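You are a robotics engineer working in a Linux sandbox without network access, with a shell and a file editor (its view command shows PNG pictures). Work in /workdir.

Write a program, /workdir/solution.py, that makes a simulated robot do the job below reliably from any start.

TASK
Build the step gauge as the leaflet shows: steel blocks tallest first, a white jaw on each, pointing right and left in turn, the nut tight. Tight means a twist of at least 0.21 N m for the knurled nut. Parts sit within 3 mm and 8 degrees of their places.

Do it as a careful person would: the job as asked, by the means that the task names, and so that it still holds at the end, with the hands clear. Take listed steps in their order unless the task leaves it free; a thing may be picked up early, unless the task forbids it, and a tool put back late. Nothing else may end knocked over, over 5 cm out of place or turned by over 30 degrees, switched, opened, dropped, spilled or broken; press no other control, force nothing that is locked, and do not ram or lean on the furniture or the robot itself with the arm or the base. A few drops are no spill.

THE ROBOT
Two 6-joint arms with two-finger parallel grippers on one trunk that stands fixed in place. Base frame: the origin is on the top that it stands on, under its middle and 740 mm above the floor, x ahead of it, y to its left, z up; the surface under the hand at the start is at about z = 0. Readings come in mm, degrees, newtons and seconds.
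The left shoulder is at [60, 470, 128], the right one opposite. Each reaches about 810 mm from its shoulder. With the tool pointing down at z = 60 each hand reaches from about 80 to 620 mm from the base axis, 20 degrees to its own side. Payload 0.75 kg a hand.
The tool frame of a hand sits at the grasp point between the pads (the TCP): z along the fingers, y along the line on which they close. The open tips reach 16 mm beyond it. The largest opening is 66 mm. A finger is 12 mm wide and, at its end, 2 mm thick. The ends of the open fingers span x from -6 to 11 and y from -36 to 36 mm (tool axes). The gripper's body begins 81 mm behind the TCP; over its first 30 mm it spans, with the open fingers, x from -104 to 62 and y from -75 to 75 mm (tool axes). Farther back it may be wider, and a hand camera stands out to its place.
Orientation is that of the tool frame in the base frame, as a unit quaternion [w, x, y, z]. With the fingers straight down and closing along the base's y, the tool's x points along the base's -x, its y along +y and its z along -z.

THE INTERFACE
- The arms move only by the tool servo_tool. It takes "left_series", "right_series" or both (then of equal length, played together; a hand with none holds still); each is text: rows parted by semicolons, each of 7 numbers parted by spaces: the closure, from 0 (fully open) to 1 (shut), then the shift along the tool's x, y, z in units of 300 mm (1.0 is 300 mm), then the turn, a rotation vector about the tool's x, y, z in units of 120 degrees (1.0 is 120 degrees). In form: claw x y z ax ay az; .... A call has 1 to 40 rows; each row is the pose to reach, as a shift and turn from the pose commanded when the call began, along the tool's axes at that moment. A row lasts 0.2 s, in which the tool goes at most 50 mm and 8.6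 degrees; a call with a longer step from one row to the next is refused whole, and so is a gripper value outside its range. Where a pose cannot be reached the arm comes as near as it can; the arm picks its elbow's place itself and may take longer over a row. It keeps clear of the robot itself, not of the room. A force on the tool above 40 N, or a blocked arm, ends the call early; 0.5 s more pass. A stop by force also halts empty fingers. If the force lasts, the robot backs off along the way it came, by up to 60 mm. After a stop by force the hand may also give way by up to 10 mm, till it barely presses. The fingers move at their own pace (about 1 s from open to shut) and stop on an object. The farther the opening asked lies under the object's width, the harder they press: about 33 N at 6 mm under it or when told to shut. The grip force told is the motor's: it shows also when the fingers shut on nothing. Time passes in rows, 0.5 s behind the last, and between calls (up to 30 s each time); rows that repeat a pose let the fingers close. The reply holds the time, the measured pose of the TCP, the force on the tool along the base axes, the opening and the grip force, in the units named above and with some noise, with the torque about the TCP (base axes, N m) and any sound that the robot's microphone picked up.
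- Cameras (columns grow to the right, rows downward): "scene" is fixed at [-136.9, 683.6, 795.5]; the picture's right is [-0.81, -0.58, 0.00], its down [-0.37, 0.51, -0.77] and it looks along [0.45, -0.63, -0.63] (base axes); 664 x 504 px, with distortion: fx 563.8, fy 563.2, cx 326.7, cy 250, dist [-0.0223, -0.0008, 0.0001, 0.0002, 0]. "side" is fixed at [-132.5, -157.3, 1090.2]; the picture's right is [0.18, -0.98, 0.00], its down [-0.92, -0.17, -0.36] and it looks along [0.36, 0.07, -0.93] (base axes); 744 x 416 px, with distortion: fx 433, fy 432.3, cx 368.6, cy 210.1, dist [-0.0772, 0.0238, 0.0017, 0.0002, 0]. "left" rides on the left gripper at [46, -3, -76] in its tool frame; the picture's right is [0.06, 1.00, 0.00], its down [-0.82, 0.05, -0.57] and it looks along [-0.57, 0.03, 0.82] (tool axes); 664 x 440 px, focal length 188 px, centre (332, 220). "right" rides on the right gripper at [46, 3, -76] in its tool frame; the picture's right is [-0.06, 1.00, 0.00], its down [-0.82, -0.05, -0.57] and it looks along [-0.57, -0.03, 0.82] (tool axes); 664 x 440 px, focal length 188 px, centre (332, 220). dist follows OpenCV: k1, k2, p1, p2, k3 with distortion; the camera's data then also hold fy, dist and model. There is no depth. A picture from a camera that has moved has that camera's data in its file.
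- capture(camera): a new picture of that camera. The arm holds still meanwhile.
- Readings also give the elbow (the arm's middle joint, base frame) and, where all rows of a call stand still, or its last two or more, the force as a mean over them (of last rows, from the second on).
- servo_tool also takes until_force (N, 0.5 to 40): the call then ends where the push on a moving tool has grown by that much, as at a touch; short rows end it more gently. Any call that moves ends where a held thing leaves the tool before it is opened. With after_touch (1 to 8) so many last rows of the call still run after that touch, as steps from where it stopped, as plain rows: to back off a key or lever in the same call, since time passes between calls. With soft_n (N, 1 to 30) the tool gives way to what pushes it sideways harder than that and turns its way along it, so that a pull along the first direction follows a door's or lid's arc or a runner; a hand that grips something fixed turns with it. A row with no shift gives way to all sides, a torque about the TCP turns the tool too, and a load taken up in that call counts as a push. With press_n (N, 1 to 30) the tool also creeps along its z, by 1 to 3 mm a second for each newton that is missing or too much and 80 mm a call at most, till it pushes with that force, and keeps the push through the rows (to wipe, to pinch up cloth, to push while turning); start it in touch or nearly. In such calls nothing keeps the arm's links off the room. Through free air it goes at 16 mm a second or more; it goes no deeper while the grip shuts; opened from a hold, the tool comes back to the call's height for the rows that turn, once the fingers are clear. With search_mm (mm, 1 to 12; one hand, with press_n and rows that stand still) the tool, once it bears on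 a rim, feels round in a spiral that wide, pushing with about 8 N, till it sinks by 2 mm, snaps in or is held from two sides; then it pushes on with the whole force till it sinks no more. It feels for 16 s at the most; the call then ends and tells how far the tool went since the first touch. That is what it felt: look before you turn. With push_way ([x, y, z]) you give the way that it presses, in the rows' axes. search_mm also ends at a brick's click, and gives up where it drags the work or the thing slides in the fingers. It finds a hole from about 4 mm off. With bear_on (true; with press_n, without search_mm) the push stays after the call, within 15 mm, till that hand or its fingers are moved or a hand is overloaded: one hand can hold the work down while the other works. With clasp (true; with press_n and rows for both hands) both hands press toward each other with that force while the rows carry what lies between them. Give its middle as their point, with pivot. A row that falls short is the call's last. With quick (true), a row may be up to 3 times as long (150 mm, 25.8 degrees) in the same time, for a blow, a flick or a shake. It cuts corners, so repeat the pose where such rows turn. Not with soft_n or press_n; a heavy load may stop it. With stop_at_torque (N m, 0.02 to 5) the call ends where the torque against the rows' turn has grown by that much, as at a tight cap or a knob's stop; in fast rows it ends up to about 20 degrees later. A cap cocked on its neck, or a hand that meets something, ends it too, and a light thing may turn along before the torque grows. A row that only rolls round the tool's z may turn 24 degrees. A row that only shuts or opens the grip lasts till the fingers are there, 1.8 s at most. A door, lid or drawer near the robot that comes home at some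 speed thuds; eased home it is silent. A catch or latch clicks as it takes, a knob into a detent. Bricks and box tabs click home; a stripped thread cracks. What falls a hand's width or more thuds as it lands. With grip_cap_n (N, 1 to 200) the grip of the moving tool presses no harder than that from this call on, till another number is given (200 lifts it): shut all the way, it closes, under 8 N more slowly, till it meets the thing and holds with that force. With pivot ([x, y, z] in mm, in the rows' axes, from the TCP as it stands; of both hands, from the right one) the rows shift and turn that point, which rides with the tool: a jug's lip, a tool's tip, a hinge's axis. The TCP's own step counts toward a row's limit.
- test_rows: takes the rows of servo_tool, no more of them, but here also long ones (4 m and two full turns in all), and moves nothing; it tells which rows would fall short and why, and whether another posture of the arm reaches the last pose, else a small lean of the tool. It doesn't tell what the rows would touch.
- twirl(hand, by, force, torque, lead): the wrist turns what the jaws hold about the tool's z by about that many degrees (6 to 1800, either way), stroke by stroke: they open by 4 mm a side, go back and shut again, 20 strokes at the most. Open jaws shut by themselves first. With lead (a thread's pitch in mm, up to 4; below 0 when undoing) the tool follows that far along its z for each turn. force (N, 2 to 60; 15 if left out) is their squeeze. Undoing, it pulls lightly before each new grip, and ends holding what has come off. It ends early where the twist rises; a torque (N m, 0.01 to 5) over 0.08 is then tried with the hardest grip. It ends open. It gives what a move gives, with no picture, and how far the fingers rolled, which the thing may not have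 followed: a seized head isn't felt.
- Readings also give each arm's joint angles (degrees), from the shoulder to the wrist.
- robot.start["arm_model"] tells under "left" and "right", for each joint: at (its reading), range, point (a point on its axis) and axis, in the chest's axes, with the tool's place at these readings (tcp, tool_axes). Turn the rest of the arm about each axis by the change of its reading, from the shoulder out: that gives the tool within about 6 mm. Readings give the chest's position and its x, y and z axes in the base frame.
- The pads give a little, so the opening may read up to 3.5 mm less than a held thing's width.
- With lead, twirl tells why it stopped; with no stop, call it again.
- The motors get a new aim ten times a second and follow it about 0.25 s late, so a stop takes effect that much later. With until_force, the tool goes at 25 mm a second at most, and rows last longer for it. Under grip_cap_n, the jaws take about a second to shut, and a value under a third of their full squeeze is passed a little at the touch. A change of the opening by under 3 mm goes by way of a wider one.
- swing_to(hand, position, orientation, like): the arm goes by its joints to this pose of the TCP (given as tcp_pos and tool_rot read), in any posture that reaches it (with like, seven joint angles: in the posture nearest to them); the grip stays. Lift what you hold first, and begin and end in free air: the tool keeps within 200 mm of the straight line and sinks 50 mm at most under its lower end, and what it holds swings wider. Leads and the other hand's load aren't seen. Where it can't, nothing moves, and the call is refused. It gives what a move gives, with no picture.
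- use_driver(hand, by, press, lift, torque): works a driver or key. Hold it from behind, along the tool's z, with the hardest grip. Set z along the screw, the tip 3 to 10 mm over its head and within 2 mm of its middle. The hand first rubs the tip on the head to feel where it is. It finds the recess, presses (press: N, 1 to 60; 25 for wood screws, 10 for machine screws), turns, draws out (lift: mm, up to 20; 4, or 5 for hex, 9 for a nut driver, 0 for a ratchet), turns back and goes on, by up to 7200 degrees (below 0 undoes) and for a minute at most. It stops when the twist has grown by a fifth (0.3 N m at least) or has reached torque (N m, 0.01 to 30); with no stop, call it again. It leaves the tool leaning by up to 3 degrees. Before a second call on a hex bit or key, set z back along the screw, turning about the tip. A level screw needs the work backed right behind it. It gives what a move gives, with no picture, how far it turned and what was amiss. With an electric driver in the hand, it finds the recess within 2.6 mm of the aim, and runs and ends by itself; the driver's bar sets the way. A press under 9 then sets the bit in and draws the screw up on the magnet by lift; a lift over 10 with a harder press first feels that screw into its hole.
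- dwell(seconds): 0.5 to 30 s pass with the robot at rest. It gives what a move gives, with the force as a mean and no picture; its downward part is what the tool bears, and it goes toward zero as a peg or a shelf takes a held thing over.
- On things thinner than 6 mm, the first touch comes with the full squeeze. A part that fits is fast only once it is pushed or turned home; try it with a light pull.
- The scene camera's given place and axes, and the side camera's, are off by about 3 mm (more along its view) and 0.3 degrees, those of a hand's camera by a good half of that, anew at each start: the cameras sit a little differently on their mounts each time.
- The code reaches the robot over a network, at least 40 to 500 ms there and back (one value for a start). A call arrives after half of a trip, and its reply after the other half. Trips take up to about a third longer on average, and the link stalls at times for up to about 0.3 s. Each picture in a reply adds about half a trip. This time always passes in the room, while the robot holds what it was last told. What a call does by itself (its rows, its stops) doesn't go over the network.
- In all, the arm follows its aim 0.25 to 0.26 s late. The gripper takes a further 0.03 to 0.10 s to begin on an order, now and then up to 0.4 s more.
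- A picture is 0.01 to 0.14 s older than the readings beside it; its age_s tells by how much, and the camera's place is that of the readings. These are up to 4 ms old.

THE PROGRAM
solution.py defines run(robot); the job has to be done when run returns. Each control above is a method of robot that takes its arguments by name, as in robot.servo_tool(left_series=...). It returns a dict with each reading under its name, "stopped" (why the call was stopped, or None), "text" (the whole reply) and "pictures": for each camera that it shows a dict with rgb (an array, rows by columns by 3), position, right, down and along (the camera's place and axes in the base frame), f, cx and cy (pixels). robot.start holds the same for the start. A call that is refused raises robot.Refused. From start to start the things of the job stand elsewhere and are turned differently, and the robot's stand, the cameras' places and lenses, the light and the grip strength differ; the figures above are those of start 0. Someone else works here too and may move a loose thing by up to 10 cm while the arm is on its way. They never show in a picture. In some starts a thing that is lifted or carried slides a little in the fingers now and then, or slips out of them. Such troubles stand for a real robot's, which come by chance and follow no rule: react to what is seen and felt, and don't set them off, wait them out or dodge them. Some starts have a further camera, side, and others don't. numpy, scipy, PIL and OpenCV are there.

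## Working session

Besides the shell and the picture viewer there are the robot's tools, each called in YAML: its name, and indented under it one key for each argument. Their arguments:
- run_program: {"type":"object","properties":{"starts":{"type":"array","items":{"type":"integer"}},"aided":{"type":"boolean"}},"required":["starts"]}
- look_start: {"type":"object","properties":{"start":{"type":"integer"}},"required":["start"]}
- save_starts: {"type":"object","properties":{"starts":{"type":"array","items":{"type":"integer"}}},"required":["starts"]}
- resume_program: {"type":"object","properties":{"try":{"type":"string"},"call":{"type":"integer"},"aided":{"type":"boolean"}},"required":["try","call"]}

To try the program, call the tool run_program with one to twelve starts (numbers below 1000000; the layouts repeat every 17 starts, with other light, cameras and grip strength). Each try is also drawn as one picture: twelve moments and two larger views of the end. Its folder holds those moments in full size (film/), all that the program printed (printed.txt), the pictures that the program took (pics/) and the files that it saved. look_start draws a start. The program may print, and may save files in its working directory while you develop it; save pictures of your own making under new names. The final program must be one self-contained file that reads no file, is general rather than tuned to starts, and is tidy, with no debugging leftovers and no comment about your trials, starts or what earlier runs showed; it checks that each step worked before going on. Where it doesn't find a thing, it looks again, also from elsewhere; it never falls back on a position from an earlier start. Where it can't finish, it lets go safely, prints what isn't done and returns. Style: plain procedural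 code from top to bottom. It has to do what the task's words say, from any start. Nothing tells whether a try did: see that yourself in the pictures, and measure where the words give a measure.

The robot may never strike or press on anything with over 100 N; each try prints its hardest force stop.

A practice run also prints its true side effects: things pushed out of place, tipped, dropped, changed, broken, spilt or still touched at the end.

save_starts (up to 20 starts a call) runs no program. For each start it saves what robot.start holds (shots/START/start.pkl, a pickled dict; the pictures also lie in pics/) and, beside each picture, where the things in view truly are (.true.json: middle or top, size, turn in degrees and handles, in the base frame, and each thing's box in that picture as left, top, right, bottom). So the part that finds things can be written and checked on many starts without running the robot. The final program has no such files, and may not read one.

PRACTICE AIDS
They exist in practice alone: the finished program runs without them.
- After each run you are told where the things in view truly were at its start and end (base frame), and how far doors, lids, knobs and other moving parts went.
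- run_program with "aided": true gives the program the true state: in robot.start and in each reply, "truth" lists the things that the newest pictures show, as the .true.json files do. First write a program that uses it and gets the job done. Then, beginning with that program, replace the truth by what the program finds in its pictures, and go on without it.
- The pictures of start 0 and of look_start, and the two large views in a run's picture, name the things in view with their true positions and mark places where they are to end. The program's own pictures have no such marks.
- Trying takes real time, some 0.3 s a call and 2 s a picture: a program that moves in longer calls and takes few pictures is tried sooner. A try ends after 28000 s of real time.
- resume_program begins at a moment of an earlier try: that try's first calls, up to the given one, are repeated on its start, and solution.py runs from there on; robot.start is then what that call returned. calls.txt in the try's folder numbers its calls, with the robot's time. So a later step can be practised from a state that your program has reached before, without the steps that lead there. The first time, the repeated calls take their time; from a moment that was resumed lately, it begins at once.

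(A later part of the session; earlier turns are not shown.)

```bash
cd /workdir && ls -la . src dev runs | head -120 && wc -l src/*.py
```

```text
.:
total 60
drwxr-xr-x  8 agent agent  4096 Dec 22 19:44 .
drwxr-xr-x 22 root  root   4096 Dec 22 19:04 ..
drwxr-xr-x  2 agent agent  4096 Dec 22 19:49 dev
drwxr-xr-x  2 agent agent  4096 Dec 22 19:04 pics
drwxr-xr-x 11 agent agent  4096 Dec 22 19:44 runs
drwxr-xr-x 19 agent agent  4096 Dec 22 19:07 shots
-rw-r--r--  1 agent agent 26445 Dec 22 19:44 solution.py
drwxr-xr-x  2 agent agent  4096 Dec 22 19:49 src
drwxr-xr-x  3 agent agent  4096 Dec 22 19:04 start0

dev:
total 16416
drwxr-xr-x 2 agent agent    4096 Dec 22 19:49 .
drwxr-xr-x 8 agent agent    4096 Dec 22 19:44 ..
-rw-r--r-- 1 agent agent    1212 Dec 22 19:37 cal1.py
-rw-r--r-- 1 agent agent   48775 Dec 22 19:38 cal2.pkl
-rw-r--r-- 1 agent agent    2818 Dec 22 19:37 cal2.py
-rw-r--r-- 1 agent agent    1259 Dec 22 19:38 cal3.py
-rw-r--r-- 1 agent agent    1361 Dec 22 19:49 cal4.py
-rw-r--r-- 1 agent agent    2681 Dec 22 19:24 fitbase.py
-rw-r--r-- 1 agent agent    2725 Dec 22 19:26 fitfing.py
-rw-r--r-- 1 agent agent     782 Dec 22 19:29 kin0.py
-rw-r--r-- 1 agent agent    1665 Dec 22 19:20 lib0.py
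-rw-r--r-- 1 agent agent    1335 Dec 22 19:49 load.py
-rw-r--r-- 1 agent agent     648 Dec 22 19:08 sheet.py
-rw-r--r-- 1 agent agent 2568234 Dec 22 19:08 sheet_scene0.png
-rw-r--r-- 1 agent agent 2654083 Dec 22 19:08 sheet_scene1.png
-rw-r--r-- 1 agent agent 2196233 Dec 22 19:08 sheet_scene2.png
-rw-r--r-- 1 agent agent 1783102 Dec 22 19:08 sheet_side0.png
-rw-r--r-- 1 agent agent 1803221 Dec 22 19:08 sheet_side1.png
-rw-r--r-- 1 agent agent 1516585 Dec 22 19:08 sheet_side2.png
-rw-r--r-- 1 agent agent    1736 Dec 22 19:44 t_probe.py
-rw-r--r-- 1 agent agent     780 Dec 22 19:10 tile.py
-rw-r--r-- 1 agent agent 2295476 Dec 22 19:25 v.png
-rw-r--r-- 1 agent agent 1861329 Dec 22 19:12 v2.png
-rw-r--r-- 1 agent agent    3970 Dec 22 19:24 vis0.py

runs:
total 44
drwxr-xr-x 11 agent agent 4096 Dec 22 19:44 .
drwxr-xr-x  8 agent agent 4096 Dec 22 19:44 ..
drwxr-xr-x  3 agent agent 4096 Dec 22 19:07 002_start1
drwxr-xr-x  4 agent agent 4096 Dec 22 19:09 003_start12
drwxr-xr-x  4 agent agent 4096 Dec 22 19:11 004_start12
drwxr-xr-x  4 agent agent 4096 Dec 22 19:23 005_start0
drwxr-xr-x  4 agent agent 4096 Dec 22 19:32 006_start0
drwxr-xr-x  4 agent agent 4096 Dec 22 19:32 006_start1
drwxr-xr-x  4 agent agent 4096 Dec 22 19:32 006_start2
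drwxr-xr-x  4 agent agent 4096 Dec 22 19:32 006_start6
drwxr-xr-x  4 agent agent 4096 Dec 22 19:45 007_start1

src:
total 48
drwxr-xr-x 2 agent agent 4096 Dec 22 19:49 .
drwxr-xr-x 8 agent agent 4096 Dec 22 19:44 ..
-rw-r--r-- 1 agent agent 5204 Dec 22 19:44 p1_geom.py
-rw-r--r-- 1 agent agent 5973 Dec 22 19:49 p2_arm.py
-rw-r--r-- 1 agent agent 9104 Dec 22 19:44 p3_see.py
-rw-r--r-- 1 agent agent 4816 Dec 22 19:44 p4_plan.py
-rw-r--r-- 1 agent agent 3083 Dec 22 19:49 p5_cal.py
  160 src/p1_geom.py
  141 src/p2_arm.py
  187 src/p3_see.py
  114 src/p4_plan.py
   55 src/p5_cal.py
  657 total
```

```bash
cd /workdir && cat src/p1_geom.py src/p2_arm.py
```

```text
"""Build the step gauge: four blocks and four jaws on the rod in turn, then the nut.

Lengths are in mm and angles in degrees; a pose is a 4 x 4 matrix in the base frame.
Things are located by fitting their known edges to the pictures.
"""
import itertools
from types import SimpleNamespace as Record

import cv2
import numpy as np
from scipy.optimize import least_squares, linear_sum_assignment
from scipy.spatial import ConvexHull


class Trouble(Exception):
    """A step did not work."""


# ---------------------------------------------------------------- poses

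def frame(place=(0, 0, 0), turn=(0, 0, 0)):
    pose = np.eye(4)
    pose[:3, :3] = cv2.Rodrigues(np.radians(np.array(turn, float)))[0]
    pose[:3, 3] = place
    return pose


def shift(x, y, z):
    return frame((x, y, z))


def about_x(angle):
    return frame(turn=(angle, 0, 0))


def about_y(angle):
    return frame(turn=(0, angle, 0))


def about_z(angle):
    return frame(turn=(0, 0, angle))


def inverse(pose):
    back = np.eye(4)
    back[:3, :3] = pose[:3, :3].T
    back[:3, 3] = -pose[:3, 3] @ pose[:3, :3]
    return back


def carry(pose, points):
    return np.asarray(points) @ pose[:3, :3].T + pose[:3, 3]


def turn_of(pose):
    return np.degrees(cv2.Rodrigues(pose[:3, :3])[0].ravel())


def heading(vector):
    return np.degrees(np.arctan2(vector[1], vector[0]))


def lean_of(pose):
    """Angle between the pose's z axis and straight up."""
    return np.degrees(np.arccos(np.clip(pose[2, 2], -1, 1)))


def turned(pose, turn, pivot):
    return frame(pivot, turn) @ frame(-np.asarray(pivot, float)) @ pose


def between(first, last, share):
    step = inverse(first) @ last
    return first @ frame(step[:3, 3] * share, turn_of(step) * share)


def norm(vectors):
    return np.linalg.norm(vectors, axis=-1)


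def grid(*axes):
    return np.array(list(itertools.product(*axes)), float)


# ---------------------------------------------------------------- shapes
# A shape has short edge pieces (middle and half span), upright cylinders whose
# outline depends on the view, convex solids that hide edges, and boxes to keep clear of.

def line(start, end, pieces):
    start, end = np.array(start, float), np.array(end, float)
    middles = start + np.outer((np.arange(pieces) + 0.5) / pieces, end - start)
    return np.hstack([middles, np.tile((end - start) / pieces / 2, (pieces, 1))])


def ring(radius, z, pieces):
    angle = np.arange(pieces) * 2 * np.pi / pieces
    cos, sin, half = np.cos(angle), np.sin(angle), 2 * radius / pieces
    return np.stack([radius * cos, radius * sin, z + 0 * cos, -half * sin, half * cos, 0 * cos], 1)


def box_edges(low, high, pieces):
    corner = grid(*zip(low, high))
    return np.vstack([line(corner[i], corner[i | bit], count)
                      for bit, count in zip((4, 2, 1), pieces) for i in range(8) if not i & bit])


def solid(points):
    planes = ConvexHull(np.array(points, float)).equations
    return planes[np.unique(planes.round(3), axis=0, return_index=True)[1]]


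def box_solid(low, high):
    return solid(grid(*zip(low, high)))


def round_solid(radius, low, high):
    return solid(np.vstack([ring(radius, low, 16), ring(radius, high, 16)])[:, :3])


def placed(planes, pose):
    return planes @ inverse(pose)


def make_shape(name, edges, solids, boxes, posts=()):
    low, high = np.min([b[0] for b in boxes], 0), np.max([b[1] for b in boxes], 0)
    return Record(name=name, edges=np.vstack(edges), solids=solids, boxes=boxes, posts=posts,
                  low=low, high=high, middle=(low + high) / 2, height=high[2])


def drilled_box(name, low, high, pieces, mouth):
    edges = [box_edges(low, high, pieces), ring(mouth, 0, 10), ring(mouth, high[2], 10)]
    return make_shape(name, edges, [box_solid(low, high)], [(low, high)])


PLATE_TOP, REST_TOP, ROD_TOP = 20, 144.3, 156


def base_shape():
    """The rod stands on the origin, the backrest behind it at +y; right is +x."""
    plate = (-60, -37.5, 0), (60, 37.5, PLATE_TOP)
    side = [(12.6, PLATE_TOP), (22.5, PLATE_TOP), (22.5, REST_TOP), (15.3, REST_TOP), (12.6, 137)]
    edges = [box_edges(*plate, (14, 9, 2)), ring(2.2, ROD_TOP, 8), ring(3, 143.5, 8)]
    for x in (-11, 11):
        for k, pieces in enumerate((2, 14, 2, 1, 14)):
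            edges.append(line((x, *side[k]), (x, *side[(k + 1) % 5]), pieces))
    edges += [line((-11, *side[k]), (11, *side[k]), 5) for k in (2, 3)]
    solids = [box_solid(*plate), solid([(x, *p) for x in (-11, 11) for p in side]),
              round_solid(3, PLATE_TOP, ROD_TOP - 1)]
    boxes = [plate, ((-11, 12, 0), (11, 23, REST_TOP)), ((-5, -3, 0), (5, 12, ROD_TOP))]
    return make_shape("base", edges, solids, boxes, [(3, PLATE_TOP, 143, 14), (3, 143, 155, 4)])


BASE = base_shape()
BLOCKS = [drilled_box(f"{h} mm block", (-12, -12, 0), (12, 12, h), (6, 6, h // 4), 5)
          for h in (30, 24, 18, 12)]
JAW = drilled_box("jaw", (-12, -12, 0), (56, 12, 10), (14, 6, 2), 5)
NUT = make_shape("nut", [ring(14, 18, 20), ring(14, 6, 20), ring(9, 0, 12), ring(3.5, 18, 8)],
                 [round_solid(14, 6, 18), round_solid(9, 0, 6.5)],
                 [((-13, -13, 0), (13, 13, 18))], [(14, 6, 18, 3), (9, 0, 6, 2)])


# ---------------------------------------------------------------- arms
# The six joints: turn, shoulder, elbow, forearm roll, wrist bend, wrist roll.

UPPER_ARM, FOREARM, HAND, ELBOW_SKEW = 305.94, 300.0, 200.0, 11.31
JOINT_LOW = np.array([-150, -95, 27, -100, 12, -166])
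JOINT_HIGH = np.array([150, 64, 156, 100, 121, 166])
FRICTION = np.array([0.12, 0.62, 0.33, 0.08, 0.1, 0.15])  # first guess of each joint's dead band
WIDEST = 66.0
DOWN = about_y(180)


def links(arm, joints):
    """Poses of the elbow, the wrist and the tool."""
    elbow = (frame(arm.shoulder, (0, 0, joints[0])) @ about_y(joints[1] + ELBOW_SKEW)
             @ frame((0, 0, UPPER_ARM), (0, joints[2] - ELBOW_SKEW, 0)))
    wrist = elbow @ frame((0, 0, FOREARM), (0, 0, joints[3])) @ about_y(joints[4])
    return elbow, wrist, wrist @ frame((0, 0, HAND), (0, 0, joints[5]))


def tool_at(arm, joints):
    return links(arm, joints)[2]


def joints_for(arm, pose):
    wrist = pose[:3, 3] - HAND * pose[:3, 2] - arm.shoulder
    span = norm(wrist)
    slope = np.degrees(np.arctan2(np.hypot(wrist[0], wrist[1]), wrist[2]))
    upper, fore = (slope + sign * np.degrees(np.arccos(min(1, (a * a + span * span - b * b) / (2 * a * span))))
                   for sign, a, b in ((-1, UPPER_ARM, FOREARM), (1, FOREARM, UPPER_ARM)))
    rest = (about_y(-fore) @ about_z(-heading(wrist)) @ pose)[:3, :3]
    return np.array([heading(wrist), upper - ELBOW_SKEW, fore - upper + ELBOW_SKEW, heading(rest[:, 2]),
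                     lean_of(rest), heading((-rest[2, 0], rest[2, 1]))])


def joint_room(joints):
    return min((joints - JOINT_LOW).min(), (JOINT_HIGH - joints).min())


def make_arm(robot, name):
    start = robot.start
    shoulder = np.add(start["chest position"], start["arm_model"][name]["point"][1]).round()
    arm = Record(robot=robot, name=name, shoulder=shoulder, offsets=np.zeros(6), opening=WIDEST,
                 friction=FRICTION, camera=None, load=None, hold=None)
    note(arm, start)
    arm.goal = arm.read
    return arm


def note(arm, reply):
    """Take in the readings of a reply."""
    w, *axis = reply[arm.name + "_tool_rot"]
    angle = 2 * np.degrees(np.arctan2(norm(axis), w))
    arm.read_pose = frame(reply[arm.name + "_tcp_pos"], np.array(axis) * angle / max(norm(axis), 1e-9))
    arm.read = joints_for(arm, arm.read_pose)
    arm.width = reply[arm.name + "_gripper_width"]
    arm.reply = reply


def joints_now(arm):
    return arm.read + arm.offsets


def tool_now(arm):
    return tool_at(arm, joints_now(arm))


def aim_for(arm, read):
    """The pose to command so that the arm, sagging at the shoulder, comes to these readings."""
    return tool_at(arm, read - [0, 0.4 + 1.3 * np.sin(np.radians(read[1] + ELBOW_SKEW)), 0.3, 0, 0, 0])


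def send(arm, start, aims, **options):
    """Play the aims as rows; start is the pose commanded before."""
    while aims:
        steps = (inverse(start) @ aim for aim in aims[:40])
        steps = list(itertools.takewhile(lambda step: norm(turn_of(step)) < 165, steps))
        rows = [[1 - arm.opening / WIDEST, *(s[:3, 3] / 300), *(turn_of(s) / 120)] for s in steps]
        text = ";".join(" ".join(f"{value:.5f}" for value in row) for row in rows)
        note(arm, arm.robot.servo_tool(**{arm.name + "_series": text}, **options))
        if arm.reply["stopped"]:
            arm.goal = arm.read
            return False
        start, aims = aims[len(steps) - 1], aims[len(steps):]
    return True


def follow(arm, path, pace=30, free=True, **options):
    """Move through true joint angles, leading each joint by its dead band and easing off at the end.

    In free air the move counts from where the arm is, which removes its last error;
    in touch it counts from the last goal, so that no push builds up unseen."""
    first = arm.read if free else arm.goal
    here, aims = first, []
    for there in path:
        there = there - arm.offsets
        step = inverse(tool_at(arm, here)) @ tool_at(arm, there)
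        swing = there - here
        count = int(max(norm(step[:3, 3]) / pace, norm(turn_of(step)) / 6.5, np.abs(swing).max() / 6.5,
                        np.abs(swing[:3]).max() / 2.5)) + 1
        lead = arm.friction * np.clip(swing / 0.06, -1, 1)
        aims += [aim_for(arm, here + swing * (k + 1) / count + lead) for k in range(count)]
        here = there
    aims += [aims[-1], aims[-1], aim_for(arm, here)]
    rows, last = [], aim_for(arm, first)
    for aim in aims:
        step = inverse(last) @ aim
        count = int(max(norm(step[:3, 3]) / 48, norm(turn_of(step)) / 8.3)) + 1
        rows += [between(last, aim, (k + 1) / count) for k in range(count)]
        last = aim
    arm.goal = here
    done = send(arm, aim_for(arm, first), rows, **options)
    if done and free and np.abs(here - first).max() < 12:
        short = np.clip((here - arm.read) * np.sign(swing), -0.3, 0.3) * (np.abs(swing) > 0.15)
        arm.friction = np.clip(arm.friction + 0.2 * short, 0.2 * FRICTION, 1.6 * FRICTION)
    return done


def straight(arm, goal, pace=30, free=True, **options):
    """Move the tool in a straight line."""
    start = tool_at(arm, (arm.read if free else arm.goal) + arm.offsets)
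    count = int(norm(goal[:3, 3] - start[:3, 3]) / 20) + 1
    path = [joints_for(arm, between(start, goal, (k + 1) / count)) for k in range(count)]
    if np.abs(np.diff([joints_now(arm)] + path, axis=0)).max() > 90:
        raise Trouble(f"the {arm.name} arm cannot move straight to where it is needed")
    return follow(arm, path, pace, free, **options)


def settle(arm, goal, within=0.6, tries=3):
    """Bring the tool onto a nearby pose in free air."""
    for _ in range(tries):
        miss = inverse(goal) @ tool_now(arm)
        if norm(miss[:3, 3]) < within and norm(turn_of(miss)) < within:
            break
        straight(arm, goal, pace=12)


def set_fingers(arm, opening, **options):
    arm.opening = opening
    send(arm, np.eye(4), [np.eye(4)] * 3, **options)
```

```bash
cd /workdir && cat src/p3_see.py src/p4_plan.py src/p5_cal.py
```

```text
# ---------------------------------------------------------------- pictures

FINGER = [solid([(x, side * y, z) for x, z, thick in ((-3, 17.5, 3.5), (11, 17.5, 3.5), (-17, -60, 24),
                                                      (29, -45, 24), (29, -64, 24))
                 for y in (-1, thick)]) for side in (-1, 1)]


def make_shot(picture):
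    axes = np.array([picture["right"], picture["down"], picture["along"]], float).T
    u, _, v = np.linalg.svd(axes)
    pose = frame(picture["position"])
    pose[:3, :3] = u @ v
    tone = cv2.GaussianBlur(np.sqrt(picture["rgb"].astype(np.float32) + 10) / 4.5, (0, 0), 0.6)
    return Record(pose=pose, focal=np.array([picture["f"], picture.get("fy", picture["f"])]),
                  centre=np.array([picture["cx"], picture["cy"]]) - 0.5, lens=picture.get("dist"),
                  rgb=picture["rgb"], tone=tone, blind=[], edge_maps=None)


def look(arm):
    """A picture from the hand, placed by the calibrated arm; the fingers are masked."""
    shot = make_shot(arm.robot.capture(camera=arm.name)["pictures"][arm.name])
    if arm.camera is None:
        arm.camera = inverse(arm.read_pose) @ shot.pose
        arm.told = arm.camera
    arm.read_pose = shot.pose @ inverse(arm.told)
    arm.read = joints_for(arm, arm.read_pose)
    shot.arm, shot.read, shot.width = arm, arm.read, arm.width
    place_shot(shot)
    return shot


def place_shot(shot):
    shot.tool = tool_at(shot.arm, shot.read + shot.arm.offsets)
    shot.pose = shot.tool @ shot.arm.camera
    shot.blind = [placed(finger, shot.tool @ shift(0, side * shot.width / 2, 0))
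                  for finger, side in zip(FINGER, (-1, 1))]


def project(shot, points):
    local = (points - shot.pose[:3, 3]) @ shot.pose[:3, :3]
    flat = local[..., :2] / np.maximum(local[..., 2:], 1.0)
    if shot.lens is not None:
        k1, k2, p1, p2, k3 = shot.lens
        x, y = flat[..., :1], flat[..., 1:]
        r2 = np.minimum(x * x + y * y, 2)
        flat = flat * (1 + k1 * r2 + k2 * r2 ** 2 + k3 * r2 ** 3) + np.concatenate(
            [2 * p1 * x * y + p2 * (r2 + 2 * x * x), p1 * (r2 + 2 * y * y) + 2 * p2 * x * y], -1)
    return flat * shot.focal + shot.centre


def hidden(points, eye, planes, shrink=0.0):
    """Which points have the convex solid between them and the eye."""
    a = points @ planes[:, :3].T + (planes[:, 3] + shrink)
    b = planes[:, :3] @ eye + planes[:, 3] + shrink
    share = a / (a - b + 1e-9)
    enter = np.where(a > 0, np.where(b > 0, 2, share), 0).max(1)
    leave = np.where((b > 0) & (a <= 0), share, 1).min(1)
    return enter < leave


def in_view(shot, points, others=()):
    pixels = project(shot, points)
    seen = ((pixels > 2) & (pixels < np.array(shot.tone.shape[1::-1]) - 3)).all(1)
    for planes in shot.blind + list(others):
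        seen &= ~hidden(points, shot.pose[:3, 3], planes)
    return seen


def solids_of(things):
    return [placed(planes, thing.pose) for thing in things for planes in thing.shape.solids]


def outline(shot, shape, pose, others=()):
    """Middles and half spans of the shape's edge pieces that this picture shows."""
    eye = carry(inverse(pose), shot.pose[:3, 3])
    edges = [shape.edges]
    for radius, low, high, pieces in shape.posts:
        spread = np.arccos(min(1, radius / np.hypot(eye[0], eye[1])))
        for angle in np.arctan2(eye[1], eye[0]) + np.array([spread, -spread]):
            x, y = radius * np.cos(angle), radius * np.sin(angle)
            edges.append(line((x, y, low), (x, y, high), pieces))
    edges = np.vstack(edges)
    for planes in shape.solids:
        edges = edges[~hidden(edges[:, :3], eye, planes, 0.3)]
    points = carry(pose, edges[:, :3])
    seen = in_view(shot, points, others)
    return points[seen], edges[seen, 3:] @ pose[:3, :3].T


def match_edges(shot, points, spans, nudge, reach):
    """For each edge piece: its normal, the distance to the picture's edge, and the trust in it."""
    pixels = project(shot, points)
    along = project(shot, points + spans) - pixels
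    length = norm(along) + 1e-9
    normal = np.stack([-along[:, 1], along[:, 0]], 1) / length[:, None]
    limit = max(2, np.ceil(2 * reach)) + 1
    steps = np.arange(-limit, limit + 0.1, 0.5)
    probes = ((pixels + nudge)[:, None, None] + steps[None, :, None, None] * normal[:, None, None]
              + np.array([-0.7, 0, 0.7])[None, None, :, None] * along[:, None, None])
    tones = cv2.remap(shot.tone, probes.reshape(len(points), -1, 2).astype(np.float32), None,
                      cv2.INTER_LINEAR, borderMode=cv2.BORDER_REPLICATE)
    tones = tones.reshape(len(points), len(steps), 3, 3).mean(2)
    slope = norm(tones[:, 2:] - tones[:, :-2])
    before, peak, after = slope[:, :-2], slope[:, 1:-1], slope[:, 2:]
    is_peak = (peak > before) & (peak >= after)
    places = steps[2:-2] + 0.25 * is_peak * (before - after) / np.minimum(before - 2 * peak + after, -1e-6)
    near = np.exp(-0.5 * (places / reach) ** 2) * is_peak
    best = (np.arange(len(points)), (near * (peak + 0.1) * peak ** 2 / (peak ** 2 + 0.01)).argmax(1))
    trust = near[best] * peak[best] ** 2 / (peak[best] ** 2 + 0.004)
    return pixels, normal, places[best], trust, np.minimum(1, length / 1.5)


def fit(shots, shape, guess, turn_slack, slack, start=None, axes=np.eye(4), others=(), pivot=None,
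        reaches=(3, 2.5, 2, 1.5, 1, 1)):
    """Fit a shape's edges to the pictures; gives the pose and the share of edges found.

    The slacks tell how far the pose may lie from the guess, about and along the given axes.
    With several pictures each may also be nudged by a pixel or two."""
    pose = guess if start is None else start
    pivot = shape.middle if pivot is None else pivot
    axes = axes[:3, :3]
    nudges = np.zeros((len(shots), 2))
    stiffness = 1 / np.concatenate([np.broadcast_to(turn_slack, 3), np.broadcast_to(slack, 3),
                                    np.full(nudges.size, 1.2 if len(shots) > 1 else 1e-3)]) ** 2
    score = 0.0
    for reach in reaches:
        middle, blocks = carry(pose, pivot), []
        for k, shot in enumerate(shots):
            points, spans = outline(shot, shape, pose, others)
            if len(points) < 4:
                continue
            pixels, normal, miss, trust, size = match_edges(shot, points, spans, nudges[k], reach)
            gain = ((project(shot, points + 0.1 * np.eye(3)[:, None]) - pixels) * normal).sum(2).T * 10
            rows = np.zeros((len(points), len(stiffness)))
            rows[:, :3] = np.radians(np.cross(points - middle, gain)) @ axes
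            rows[:, 3:6] = gain @ axes
            rows[:, 6 + 2 * k:8 + 2 * k] = normal
            blocks.append((rows, miss, trust, size))
        if not blocks:
            return guess, 0.0
        rows, miss, trust, size = (np.concatenate(part) for part in zip(*blocks))
        drift = np.concatenate([turn_of(pose @ inverse(guess)) @ axes,
                                (middle - carry(guess, pivot)) @ axes, nudges.ravel()])
        step = np.zeros(len(stiffness))
        for spread in (1.5, 0.7, 0.4):
            weighed = rows.T * (3 * trust * size / (1 + ((miss - rows @ step) / (spread * reach)) ** 2))
            step = np.linalg.solve(weighed @ rows + np.diag(stiffness), weighed @ miss - stiffness * drift)
        pose = frame(axes @ step[3:6]) @ turned(pose, axes @ step[:3], middle)
        nudges += step[6:].reshape(-1, 2)
        score = (trust * size).sum() / (size.sum() + 3)
    return pose, score


def edge_maps(shot):
    """Edge strength for eight directions, smeared a little."""
    if shot.edge_maps is None:
        dx, dy = (cv2.Sobel(shot.tone, cv2.CV_32F, *order, scale=0.125) for order in ((1, 0), (0, 1)))
        across = [norm(dx * np.float32(np.cos(a)) + dy * np.float32(np.sin(a))) for a in np.arange(8) * np.pi / 8]
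        clean = [np.maximum(across[k - 4] - across[k], 0) for k in range(8)]
        shot.edge_maps = np.array([cv2.GaussianBlur(e * e / (e * e + 0.01), (0, 0), 1.0) for e in clean])
    return shot.edge_maps


def scan(shots, shape, pose, moves, others=()):
    """The best of many small moves of a pose, by the edges that it then lies on."""
    total, count, middle = np.zeros(len(moves)), 3, carry(pose, shape.middle)
    for shot in shots:
        points, spans = outline(shot, shape, pose, others)
        maps, pixels = edge_maps(shot), project(shot, points)
        along = project(shot, points + spans) - pixels
        way = np.round(heading(along.T) / 22.5).astype(int) % 8
        at = np.round(pixels[:, None] + project(shot, middle + moves) - project(shot, middle)).astype(int)
        size = np.minimum(1, norm(along) / 1.5)
        total += size @ maps[way[:, None], at[..., 1].clip(0, maps.shape[1] - 1), at[..., 0].clip(0, maps.shape[2] - 1)]
        count += size.sum()
    return frame(moves[total.argmax()]) @ pose, total.max() / count


def table_moves(radius, step):
    steps = np.arange(-radius, radius + 0.1, step)
    return grid(steps, steps, [0])


def best_few(results, count):
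    return sorted(results, key=lambda result: -result[1])[:count]


# ---------------------------------------------------------------- keeping clear

def box_points(low, high, step=14):
    points = grid(*(np.linspace(a, b, int((b - a) / step) + 2) for a, b in zip(low, high)))
    return points[((points == low) | (points == high)).any(1)]


HAND_POINTS = np.vstack([box_points(*box) for box in (
    ((-15, -75, -112), (15, 75, -81)), ((-35, -45, -108), (-15, 45, -98)), ((-104, -26, -140), (-55, 26, -106)),
    ((15, -9, -90), (62, 9, -68)))] + [box_points((-38, -32, -235), (28, 32, -112), 20)])
FINGER_POINTS = np.array([(x, y, z) for z in (15.5, 12, 8, 2, -6, -16, -28, -40, -52, -66, -80)
                          for x in np.linspace(max(-25, 0.34 * (z - 20)), min(27, 0.28 * (48 - z)), 4)
                          for y in (0, min(21, 2 + 0.3 * (15.5 - z)))])
FOREARM_POINTS = box_points((-32, -38, 60), (32, 38, FOREARM + 25), 24)


def finger_points(opening):
    one = FINGER_POINTS + (0, opening / 2, 0)
    return np.vstack([one, one * (1, -1, 1)])


def distance(points, things):
    """Least distance of the points from the boxes of the things and from the table; below 0 inside."""
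    least = points[:, 2].min()
    for thing in things:
        if least < points[:, 2].min() - thing.top:
            continue
        local = carry(inverse(thing.pose), points)
        for low, high in thing.shape.boxes:
            out = np.maximum(low - local, local - high)
            least = min(least, (norm(np.maximum(out, 0)) + np.minimum(out.max(1), 0)).min())
    return least


def make_thing(shape, pose):
    top = carry(pose, grid(*zip(shape.low, shape.high)))[:, 2].max()
    return Record(shape=shape, pose=pose, top=top)


def body_room(arm, joints, things):
    """Free room round the gripper's body and the forearm."""
    elbow, _, tool = links(arm, joints)
    return distance(np.vstack([carry(tool, HAND_POINTS), carry(elbow, FOREARM_POINTS)]), things)


def free_room(arm, joints, things, opening, cargo=None):
    """Free room round the whole hand, with the points of what it carries."""
    points = finger_points(opening) if cargo is None else np.vstack([finger_points(opening), cargo])
    return min(body_room(arm, joints, things), distance(carry(tool_at(arm, joints), points), things))


def cargo_points(shape, hold):
    return carry(hold, box_points(shape.low, shape.high, 10))


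def lifted(arm, joints):
    """The joints themselves, then poses above them, drawn in toward the shoulder if need be."""
    pose = tool_at(arm, joints)
    inward = (arm.shoulder - pose[:3, 3]) * (1, 1, 0)
    inward /= norm(inward)
    poses = [frame(inward * pull + (0, 0, lift)) @ pose
             for lift, pull in ((30, 0), (30, 40), (70, 0), (70, 70), (130, 0), (130, -50), (130, 110),
                                (200, 0), (200, -70), (200, 80), (200, 180), (20, 120), (60, 200))]
    stops = [joints_for(arm, p) for p in poses if p[2, 3] < 340]
    return [joints] + [s for s in stops if joint_room(s) > 0 and abs(s[5] - joints[5]) < 90]


def travel(arm, goal, things):
    """Go to a pose by the shortest way that keeps clear of the things."""
    first, last = joints_now(arm), joints_for(arm, goal)
    cargo = None if arm.load is None else cargo_points(arm.load, arm.hold)
    opening = max(arm.opening, arm.width)
    known = {}

    def room(joints):
        return free_room(arm, joints, things, opening, cargo)

    def length(a, b):
        return np.abs(b - a) @ (9, 9, 6, 3, 3, 1.2)

    def leg(a, b):
        key = a.tobytes() + b.tobytes()
        if key not in known:
            known[key] = 0
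            for share in np.linspace(0, 1, int(length(a, b) / 22) + 3)[1:]:
                joints = a + share * (b - a)
                wanted = min(25, *(start + 0.08 * length(joints, end) - 3 for end, start in ends))
                known[key] = min(known[key], room(joints) - wanted)
                if known[key] < -12:
                    break
        return known[key]

    ends = [(first, room(first)), (last, room(last))]
    ways = [[first, a, b, last] for a in lifted(arm, first) for b in lifted(arm, last)]
    ways += [[first, a, arm.home, b, last] for _, a, b, _ in ways]
    ways.sort(key=lambda way: sum(map(length, way, way[1:])))
    best, best_lack = None, -12
    for way in ways:
        lack = 0
        for a, b in zip(way, way[1:]):
            if lack > best_lack and a is not b:
                lack = min(lack, leg(a, b))
        if lack > best_lack:
            best, best_lack = way, lack
        if lack == 0:
            break
    if best is None:
        raise Trouble(f"no clear way for the {arm.name} arm")
    for a, b in zip(best, best[1:]):
        if a is not b and not follow(arm, [b]):
            raise Trouble(f"the {arm.name} arm was stopped on its way")
    settle(arm, goal, within=3, tries=2)


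# ---------------------------------------------------------------- calibration

FINGER_OUTLINE = [((9.1, 15.1), (-1.2, 15.3), 3), ((-1.2, 15.3), (-13.1, -55.3), 14),
                  ((4.7, -6.5), (-5.1, -57.3), 10), ((4.7, -6.5), (15.8, -47.6), 6), ((9.1, 15.1), (27.4, -42.8), 10)]
OPEN_FINGERS = make_shape("fingers", [line((a[0], y, a[1]), (b[0], y, b[1]), pieces) for y in (-33, 33)
                                      for a, b, pieces in FINGER_OUTLINE], [], [((-1, -33, -30), (9, 33, 15))])


def camera_by_fingers(arm, shots):
    """Where the camera sits on the hand, from how it sees the open fingers."""
    views = [Record(**{**vars(shot), "pose": arm.told, "blind": []}) for shot in shots]
    lens = arm.told[:3, 3]
    fits = [fit([view], OPEN_FINGERS, np.eye(4), 0.2, 3, start=frame(move), pivot=lens, reaches=(5, 4, 3, 2, 1.5, 1, 1))
            for view in views for move in grid((-1.5, 1.5), (-1.5, 1.5), (-2, 2))]
    good = [pose for pose, score in fits if score > 0.9 * best_few(fits, 1)[0][1]]
    return inverse(frame(np.median([p[:3, 3] for p in good], 0), np.median([turn_of(p) for p in good], 0))) @ arm.told


def sight_base(shot, guess, others=(), radius=40):
    """The base as a hand's picture shows it, when the hand's pose is known only roughly."""
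    leans = (-5, -2.5, 0, 2.5, 5) if radius > 20 else (-1.5, 0, 1.5)
    moves = table_moves(radius, 2.5)
    found = [scan([shot], BASE, turned(guess, turn, guess[:3, 3]), moves, others)
             for turn in grid(leans, leans, (-6, -2, 2, 6) if radius > 20 else (-2, 0, 2))]
    return best_few([fit([shot], BASE, pose, 6, 15, others=others, reaches=(4, 3, 3, 2, 2, 1.5, 1, 1))
                     for pose, _ in best_few(found, 8)], 1)[0]


def adjust(arms, sightings, anchor, anchor_slack):
    """Find the joints' offsets, the cameras' shifts and the base's pose that agree with all sightings."""
    def unpack(values):
        return [(values[3 + 9 * k:9 + 9 * k], frame(values[9 + 9 * k:12 + 9 * k]) @ arm.mount)
                for k, arm in enumerate(arms)]

    def base_pose(values):
        return shift(*values[:2], 0) @ anchor @ about_z(values[2])

    def misses(values):
        models = dict(zip((arm.name for arm in arms), unpack(values)))
        result = [values / np.concatenate([anchor_slack] + [(3, 0.7, 0.7, 4, 3, 3, 0.6, 0.5, 0.8)] * len(arms))]
        for shot, seen in sightings:
            offsets, camera = models[shot.arm.name]
            miss = inverse(base_pose(values)) @ tool_at(shot.arm, shot.read + offsets) @ camera @ seen
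            result += [turn_of(miss) / 0.3, (carry(miss, BASE.middle) - BASE.middle) / 1.2]
        return np.concatenate(result)

    rough = least_squares(misses, np.zeros(3 + 9 * len(arms)), loss="soft_l1").x
    values = least_squares(misses, rough, loss="cauchy", f_scale=2).x
    for arm, (offsets, camera) in zip(arms, unpack(values)):
        arm.offsets, arm.camera = offsets, camera
    for shot, _ in sightings:
        place_shot(shot)
    return base_pose(values), norm(misses(values)[len(values):].reshape(-1, 6))
```

```bash
cd /workdir && cat dev/load.py dev/t_probe.py dev/cal4.py dev/tile.py; cat shots/0/pics/*scene.true.json | head -c 3000; ls runs/006_start0 runs/006_start0/pics | head -60
```

```text
import sys,glob,pickle,time
for f in sorted(glob.glob('/workdir/src/p*.py')): exec(compile(open(f).read(),f,'exec'))
np.set_printoptions(precision=2,suppress=True,linewidth=170)
def draw(shot,shape,pose,im,sc=1,o=(0,0),col=(0,255,255),others=()):
    W,T=outline(shot,shape,pose,others); T=T*.5; o=np.array(o)
    for a,b in zip(project(shot,W-T),project(shot,W+T)):
        cv2.line(im,tuple((((a-o+.5)*sc-.5)*8).astype(int)),tuple((((b-o+.5)*sc-.5)*8).astype(int)),col,1,cv2.LINE_AA,3)
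def crop(shot,point,half,size,items=(),text=''):
    c=project(shot,np.array(point,float)).round().astype(int); o=c-half; sc=size/(2*half)
    P=cv2.copyMakeBorder(shot.rgb[:,:,::-1],600,600,600,600,cv2.BORDER_CONSTANT); o=o.clip(-590,500)
    im=cv2.resize(P[o[1]+600:o[1]+600+2*half,o[0]+600:o[0]+600+2*half],(size,size),interpolation=cv2.INTER_CUBIC)
    for k,(shape,pose) in enumerate(items): draw(shot,shape,pose,im,sc,o,[(0,255,255),(255,0,255),(255,255,0)][k%3])
    im=im[::-1,::-1].copy(); cv2.putText(im,text,(2,12),0,.42,(0,0,255),1); return im
def sheet(ims,cols,out='/workdir/dev/v.png'):
    H=max(i.shape[0] for i in ims);W=max(i.shape[1] for i in ims); g=np.zeros(((len(ims)+cols-1)//cols*H,cols*W,3),np.uint8)
    for k,i in enumerate(ims): g[k//cols*H:k//cols*H+i.shape[0],k%cols*W:k%cols*W+i.shape[1]]=i
    cv2.imwrite(out,g)
import pickle, time
def run(robot):
    arms=[make_arm(robot,n) for n in('left','right')]
    arm=arms[1]
    for a in arms:
        a.home=joints_for(a,shift(290,a.shoulder[1],290)@DOWN); follow(a,[a.home])
    def test(pose):
        q=joints_for(arm,pose); mid=joints_for(arm,shift(0,0,120)@pose); rows=[]
        for j in [arm.read+(mid-arm.read)*k/5 for k in range(1,6)]+[q]:
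            s=inverse(arm.read_pose)@tool_at(arm,j); rows.append(' '.join('%.4f'%v for v in [0,*(s[:3,3]/300),*(turn_of(s)/120)]))
        try: return q.round(),robot.test_rows(right_series=';'.join(rows))['text'][:230]
        except robot.Refused as e: return str(e)
    for r,a,lean in((150,0,0),(150,90,0),(150,150,0),(175,0,0),(175,150,0),(200,150,0),(150,160,30),(150,90,30),(200,0,30),(240,0,30),(120,160,30)):
        print('own',r,a,lean,*test(frame(arm.shoulder*(1,1,0))@about_z(60)@shift(r,0,20)@about_z(a)@about_y(-lean)@DOWN))
    for x,y,a,z in((150,0,0,20),(100,0,0,20),(100,0,90,20),(130,0,170,20),(40,-100,0,20),(-20,-130,0,20),(-20,-130,90,20),(80,0,0,200),(50,0,0,200)):
        print('pole',x,y,a,z,*test(shift(x,y,z)@about_z(a)@DOWN))
    rng=np.random.default_rng(0)
    for arm,y in zip(arms,(60,-20)):
        goal=shift(230,y,220)@about_z(-np.sign(y)*40)@about_y(-25)@DOWN
        follow(arm,[joints_for(arm,goal)]); print('long',(tool_now(arm)-goal)[:3,3].round(1),turn_of(inverse(goal)@tool_now(arm)).round(1))
        for k in range(10):
            d=rng.normal(size=3)*[1,1,1,3,3,3,1,1,10,10][k]; goal=frame(d)@tool_now(arm); q=joints_for(arm,goal); q0=arm.read
            straight(arm,goal,pace=12); print(d.round(1),(tool_now(arm)-goal)[:3,3].round(1),((arm.read-q)*np.sign(q-q0)).round(2))
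        follow(arm,[arm.home])
exec(open('/workdir/dev/load.py').read())
for n in map(int,sys.argv[1:]):
    b,out=pickle.load(open(f'runs/006_start{n}/cal.pkl','rb')); st=pickle.load(open(f'shots/{n}/start.pkl','rb'))
    rb=Record(start=st); arms={h:make_arm(rb,h) for h in('left','right')}
    B=shift(*b['centre'][:2],0)@about_z(b['yaw']); shots=[]
    for h,q,dq,rs,pic in out:
        note(arms[h],rs[1]); rb.capture=lambda camera:dict(pictures={h:pic}); shots.append(look(arms[h]))
    t=time.time()
    for a in arms.values():
        a.mount=a.camera=camera_by_fingers(a,[s for s in shots if s.arm is a][:3])
        print(a.name,'told',a.told[:3,3],'fingers',a.mount[:3,3],camera_by_fingers(a,[s for s in shots if s.arm is a][5:8])[:3,3],turn_of(a.mount@inverse(a.told)))
    print(time.time()-t); t=time.time()
    for s in shots: place_shot(s)
    F=[sight_base(s,B) for s in shots]; print(np.array([f[1] for f in F]),time.time()-t)
    S=[(s,inverse(s.pose)@f[0]) for s,f in zip(shots,F)]
    P,e=adjust(list(arms.values()),S,B,(50,50,20)); print('free',(P-B)[:2,3],turn_of(P@inverse(B))[2],e.round(1))
    for a in arms.values(): print(a.offsets,a.camera[:3,3]-a.mount[:3,3])
    P,e=adjust(list(arms.values()),S[:3]+S[12:15],B,(50,50,20)); print('free3',(P-B)[:2,3],turn_of(P@inverse(B))[2],e.round(1))
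    for a in arms.values(): print(a.offsets,a.camera[:3,3]-a.mount[:3,3])
import sys,cv2,numpy as np
# tile.py out cols scale rot180(0/1) crop(x0,y0,x1,y1|-) files...
out,cols,sc,rot,crop=sys.argv[1],int(sys.argv[2]),float(sys.argv[3]),int(sys.argv[4]),sys.argv[5]
ims=[]
for f in sys.argv[6:]:
    im=cv2.imread(f)
    if crop!='-':
        x0,y0,x1,y1=map(int,crop.split(',')); im=im[y0:y1,x0:x1]
    if rot: im=im[::-1,::-1]
    im=cv2.resize(im,None,fx=sc,fy=sc,interpolation=cv2.INTER_CUBIC if sc>1 else cv2.INTER_AREA)
    cv2.putText(im,f.split('/')[-1][:-4],(4,14),0,0.5,(0,255,255),1)
    ims.append(im)
H=max(i.shape[0] for i in ims);W=max(i.shape[1] for i in ims)
rows=(len(ims)+cols-1)//cols
g=np.zeros((rows*H,cols*W,3),np.uint8)
for k,i in enumerate(ims): g[k//cols*H:k//cols*H+i.shape[0],k%cols*W:k%cols*W+i.shape[1]]=i
cv2.imwrite(out,g)
{"time_s": 0.0, "things": [{"name": "step gauge base", "centre": [249.0, -37.0, 78.0], "size": [120.0, 75.0, 156.0], "yaw": -7.0, "tilt": 0, "foot_top_z": [0.0, 156.0], "box": [345, 240, 415, 326]}, {"name": "thirty millimetre block", "centre": [367.0, 75.0, 27.0], "size": [24.0, 24.0, 30.0], "yaw": 154.0, "tilt": 0, "foot_top_z": [12.0, 42.0], "box": [290, 289, 306, 310]}, {"name": "ceramic jaw", "centre": [173.0, -325.0, 5.0], "size": [68.0, 24.0, 10.0], "yaw": -32.0, "tilt": 0, "foot_top_z": [0.0, 10.0], "box": [462, 230, 489, 253]}, {"name": "twenty-four millimetre block", "centre": [158.0, 200.0, 12.0], "size": [24.0, 24.0, 24.0], "yaw": -124.0, "tilt": 0, "foot_top_z": [0.0, 24.0], "box": [342, 389, 360, 413]}, {"name": "ceramic jaw", "centre": [215.0, -188.0, 21.0], "size": [68.0, 24.0, 10.0], "yaw": 85.0, "tilt": 0, "foot_top_z": [16.0, 26.0], "box": [417, 249, 444, 273]}, {"name": "eighteen millimetre block", "centre": [368.0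, 168.0, 21.0], "size": [24.0, 24.0, 18.0], "yaw": 152.0, "tilt": 0, "foot_top_z": [12.0, 30.0]}, {"name": "ceramic jaw", "centre": [379.0, -325.0, 5.0], "size": [68.0, 24.0, 10.0], "yaw": -138.0, "tilt": 0, "foot_top_z": [0.0, 10.0], "box": [381, 206, 411, 216]}, {"name": "twelve millimetre block", "centre": [125.0, 5.0, 6.0], "size": [24.0, 24.0, 12.0], "yaw": -142.0, "tilt": 0, "foot_top_z": [0.0, 12.0], "box": [416, 333, 433, 347]}, {"name": "ceramic jaw", "centre": [357.0, -179.0, 17.0], "size": [68.0, 24.0, 10.0], "yaw": -26.0, "tilt": 29, "foot_top_z": [0.0, 34.0], "box": [360, 230, 383, 249]}, {"name": "knurled nut", "centre": [246.0, -401.0, 9.0], "size": [28.0, 28.0, 18.0], "yaw": -143.0, "tilt": 0, "foot_top_z": [0.0, 18.0], "box": [454, 207, 467, 219]}, {"name": "jaw board", "centre": [256.0, -177.0, 8.0], "size": [110.0, 200.0, 16.0], "yaw": -84.0, "tilt": 0, "foot_top_z": [0.0, 16.0], "box": [358, 234, 462, 294]}, {"name": "block board", "centre": [353.0, 146.0, 6.0], "size": [150.0, 140.0, 12.0], "yaw": -83.0, "tilt": 0, "foot_top_z": [0.0, 12.0], "box": [267, 294, 332, 337]}]}runs/006_start0:
cal.pkl
calls.txt
film
film.png
pics
printed.txt
solution.py

runs/006_start0/pics:
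000_left.json
000_left.png
000_right.json
000_right.png
000_scene.json
000_scene.png
000_side.json
000_side.png
006_left.json
006_left.png
010_left.json
010_left.png
015_left.json
015_left.png
019_left.json
019_left.png
023_left.json
023_left.png
028_left.json
028_left.png
032_left.json
032_left.png
036_left.json
036_left.png
041_left.json
041_left.png
045_left.json
045_left.png
049_left.json
049_left.png
053_left.json
053_left.png
059_right.json
059_right.png
063_right.json
063_right.png
068_right.json
068_right.png
071_right.json
071_right.png
075_right.json
075_right.png
079_right.json
079_right.png
082_right.json
082_right.png
086_right.json
086_right.png
090_right.json
090_right.png
```

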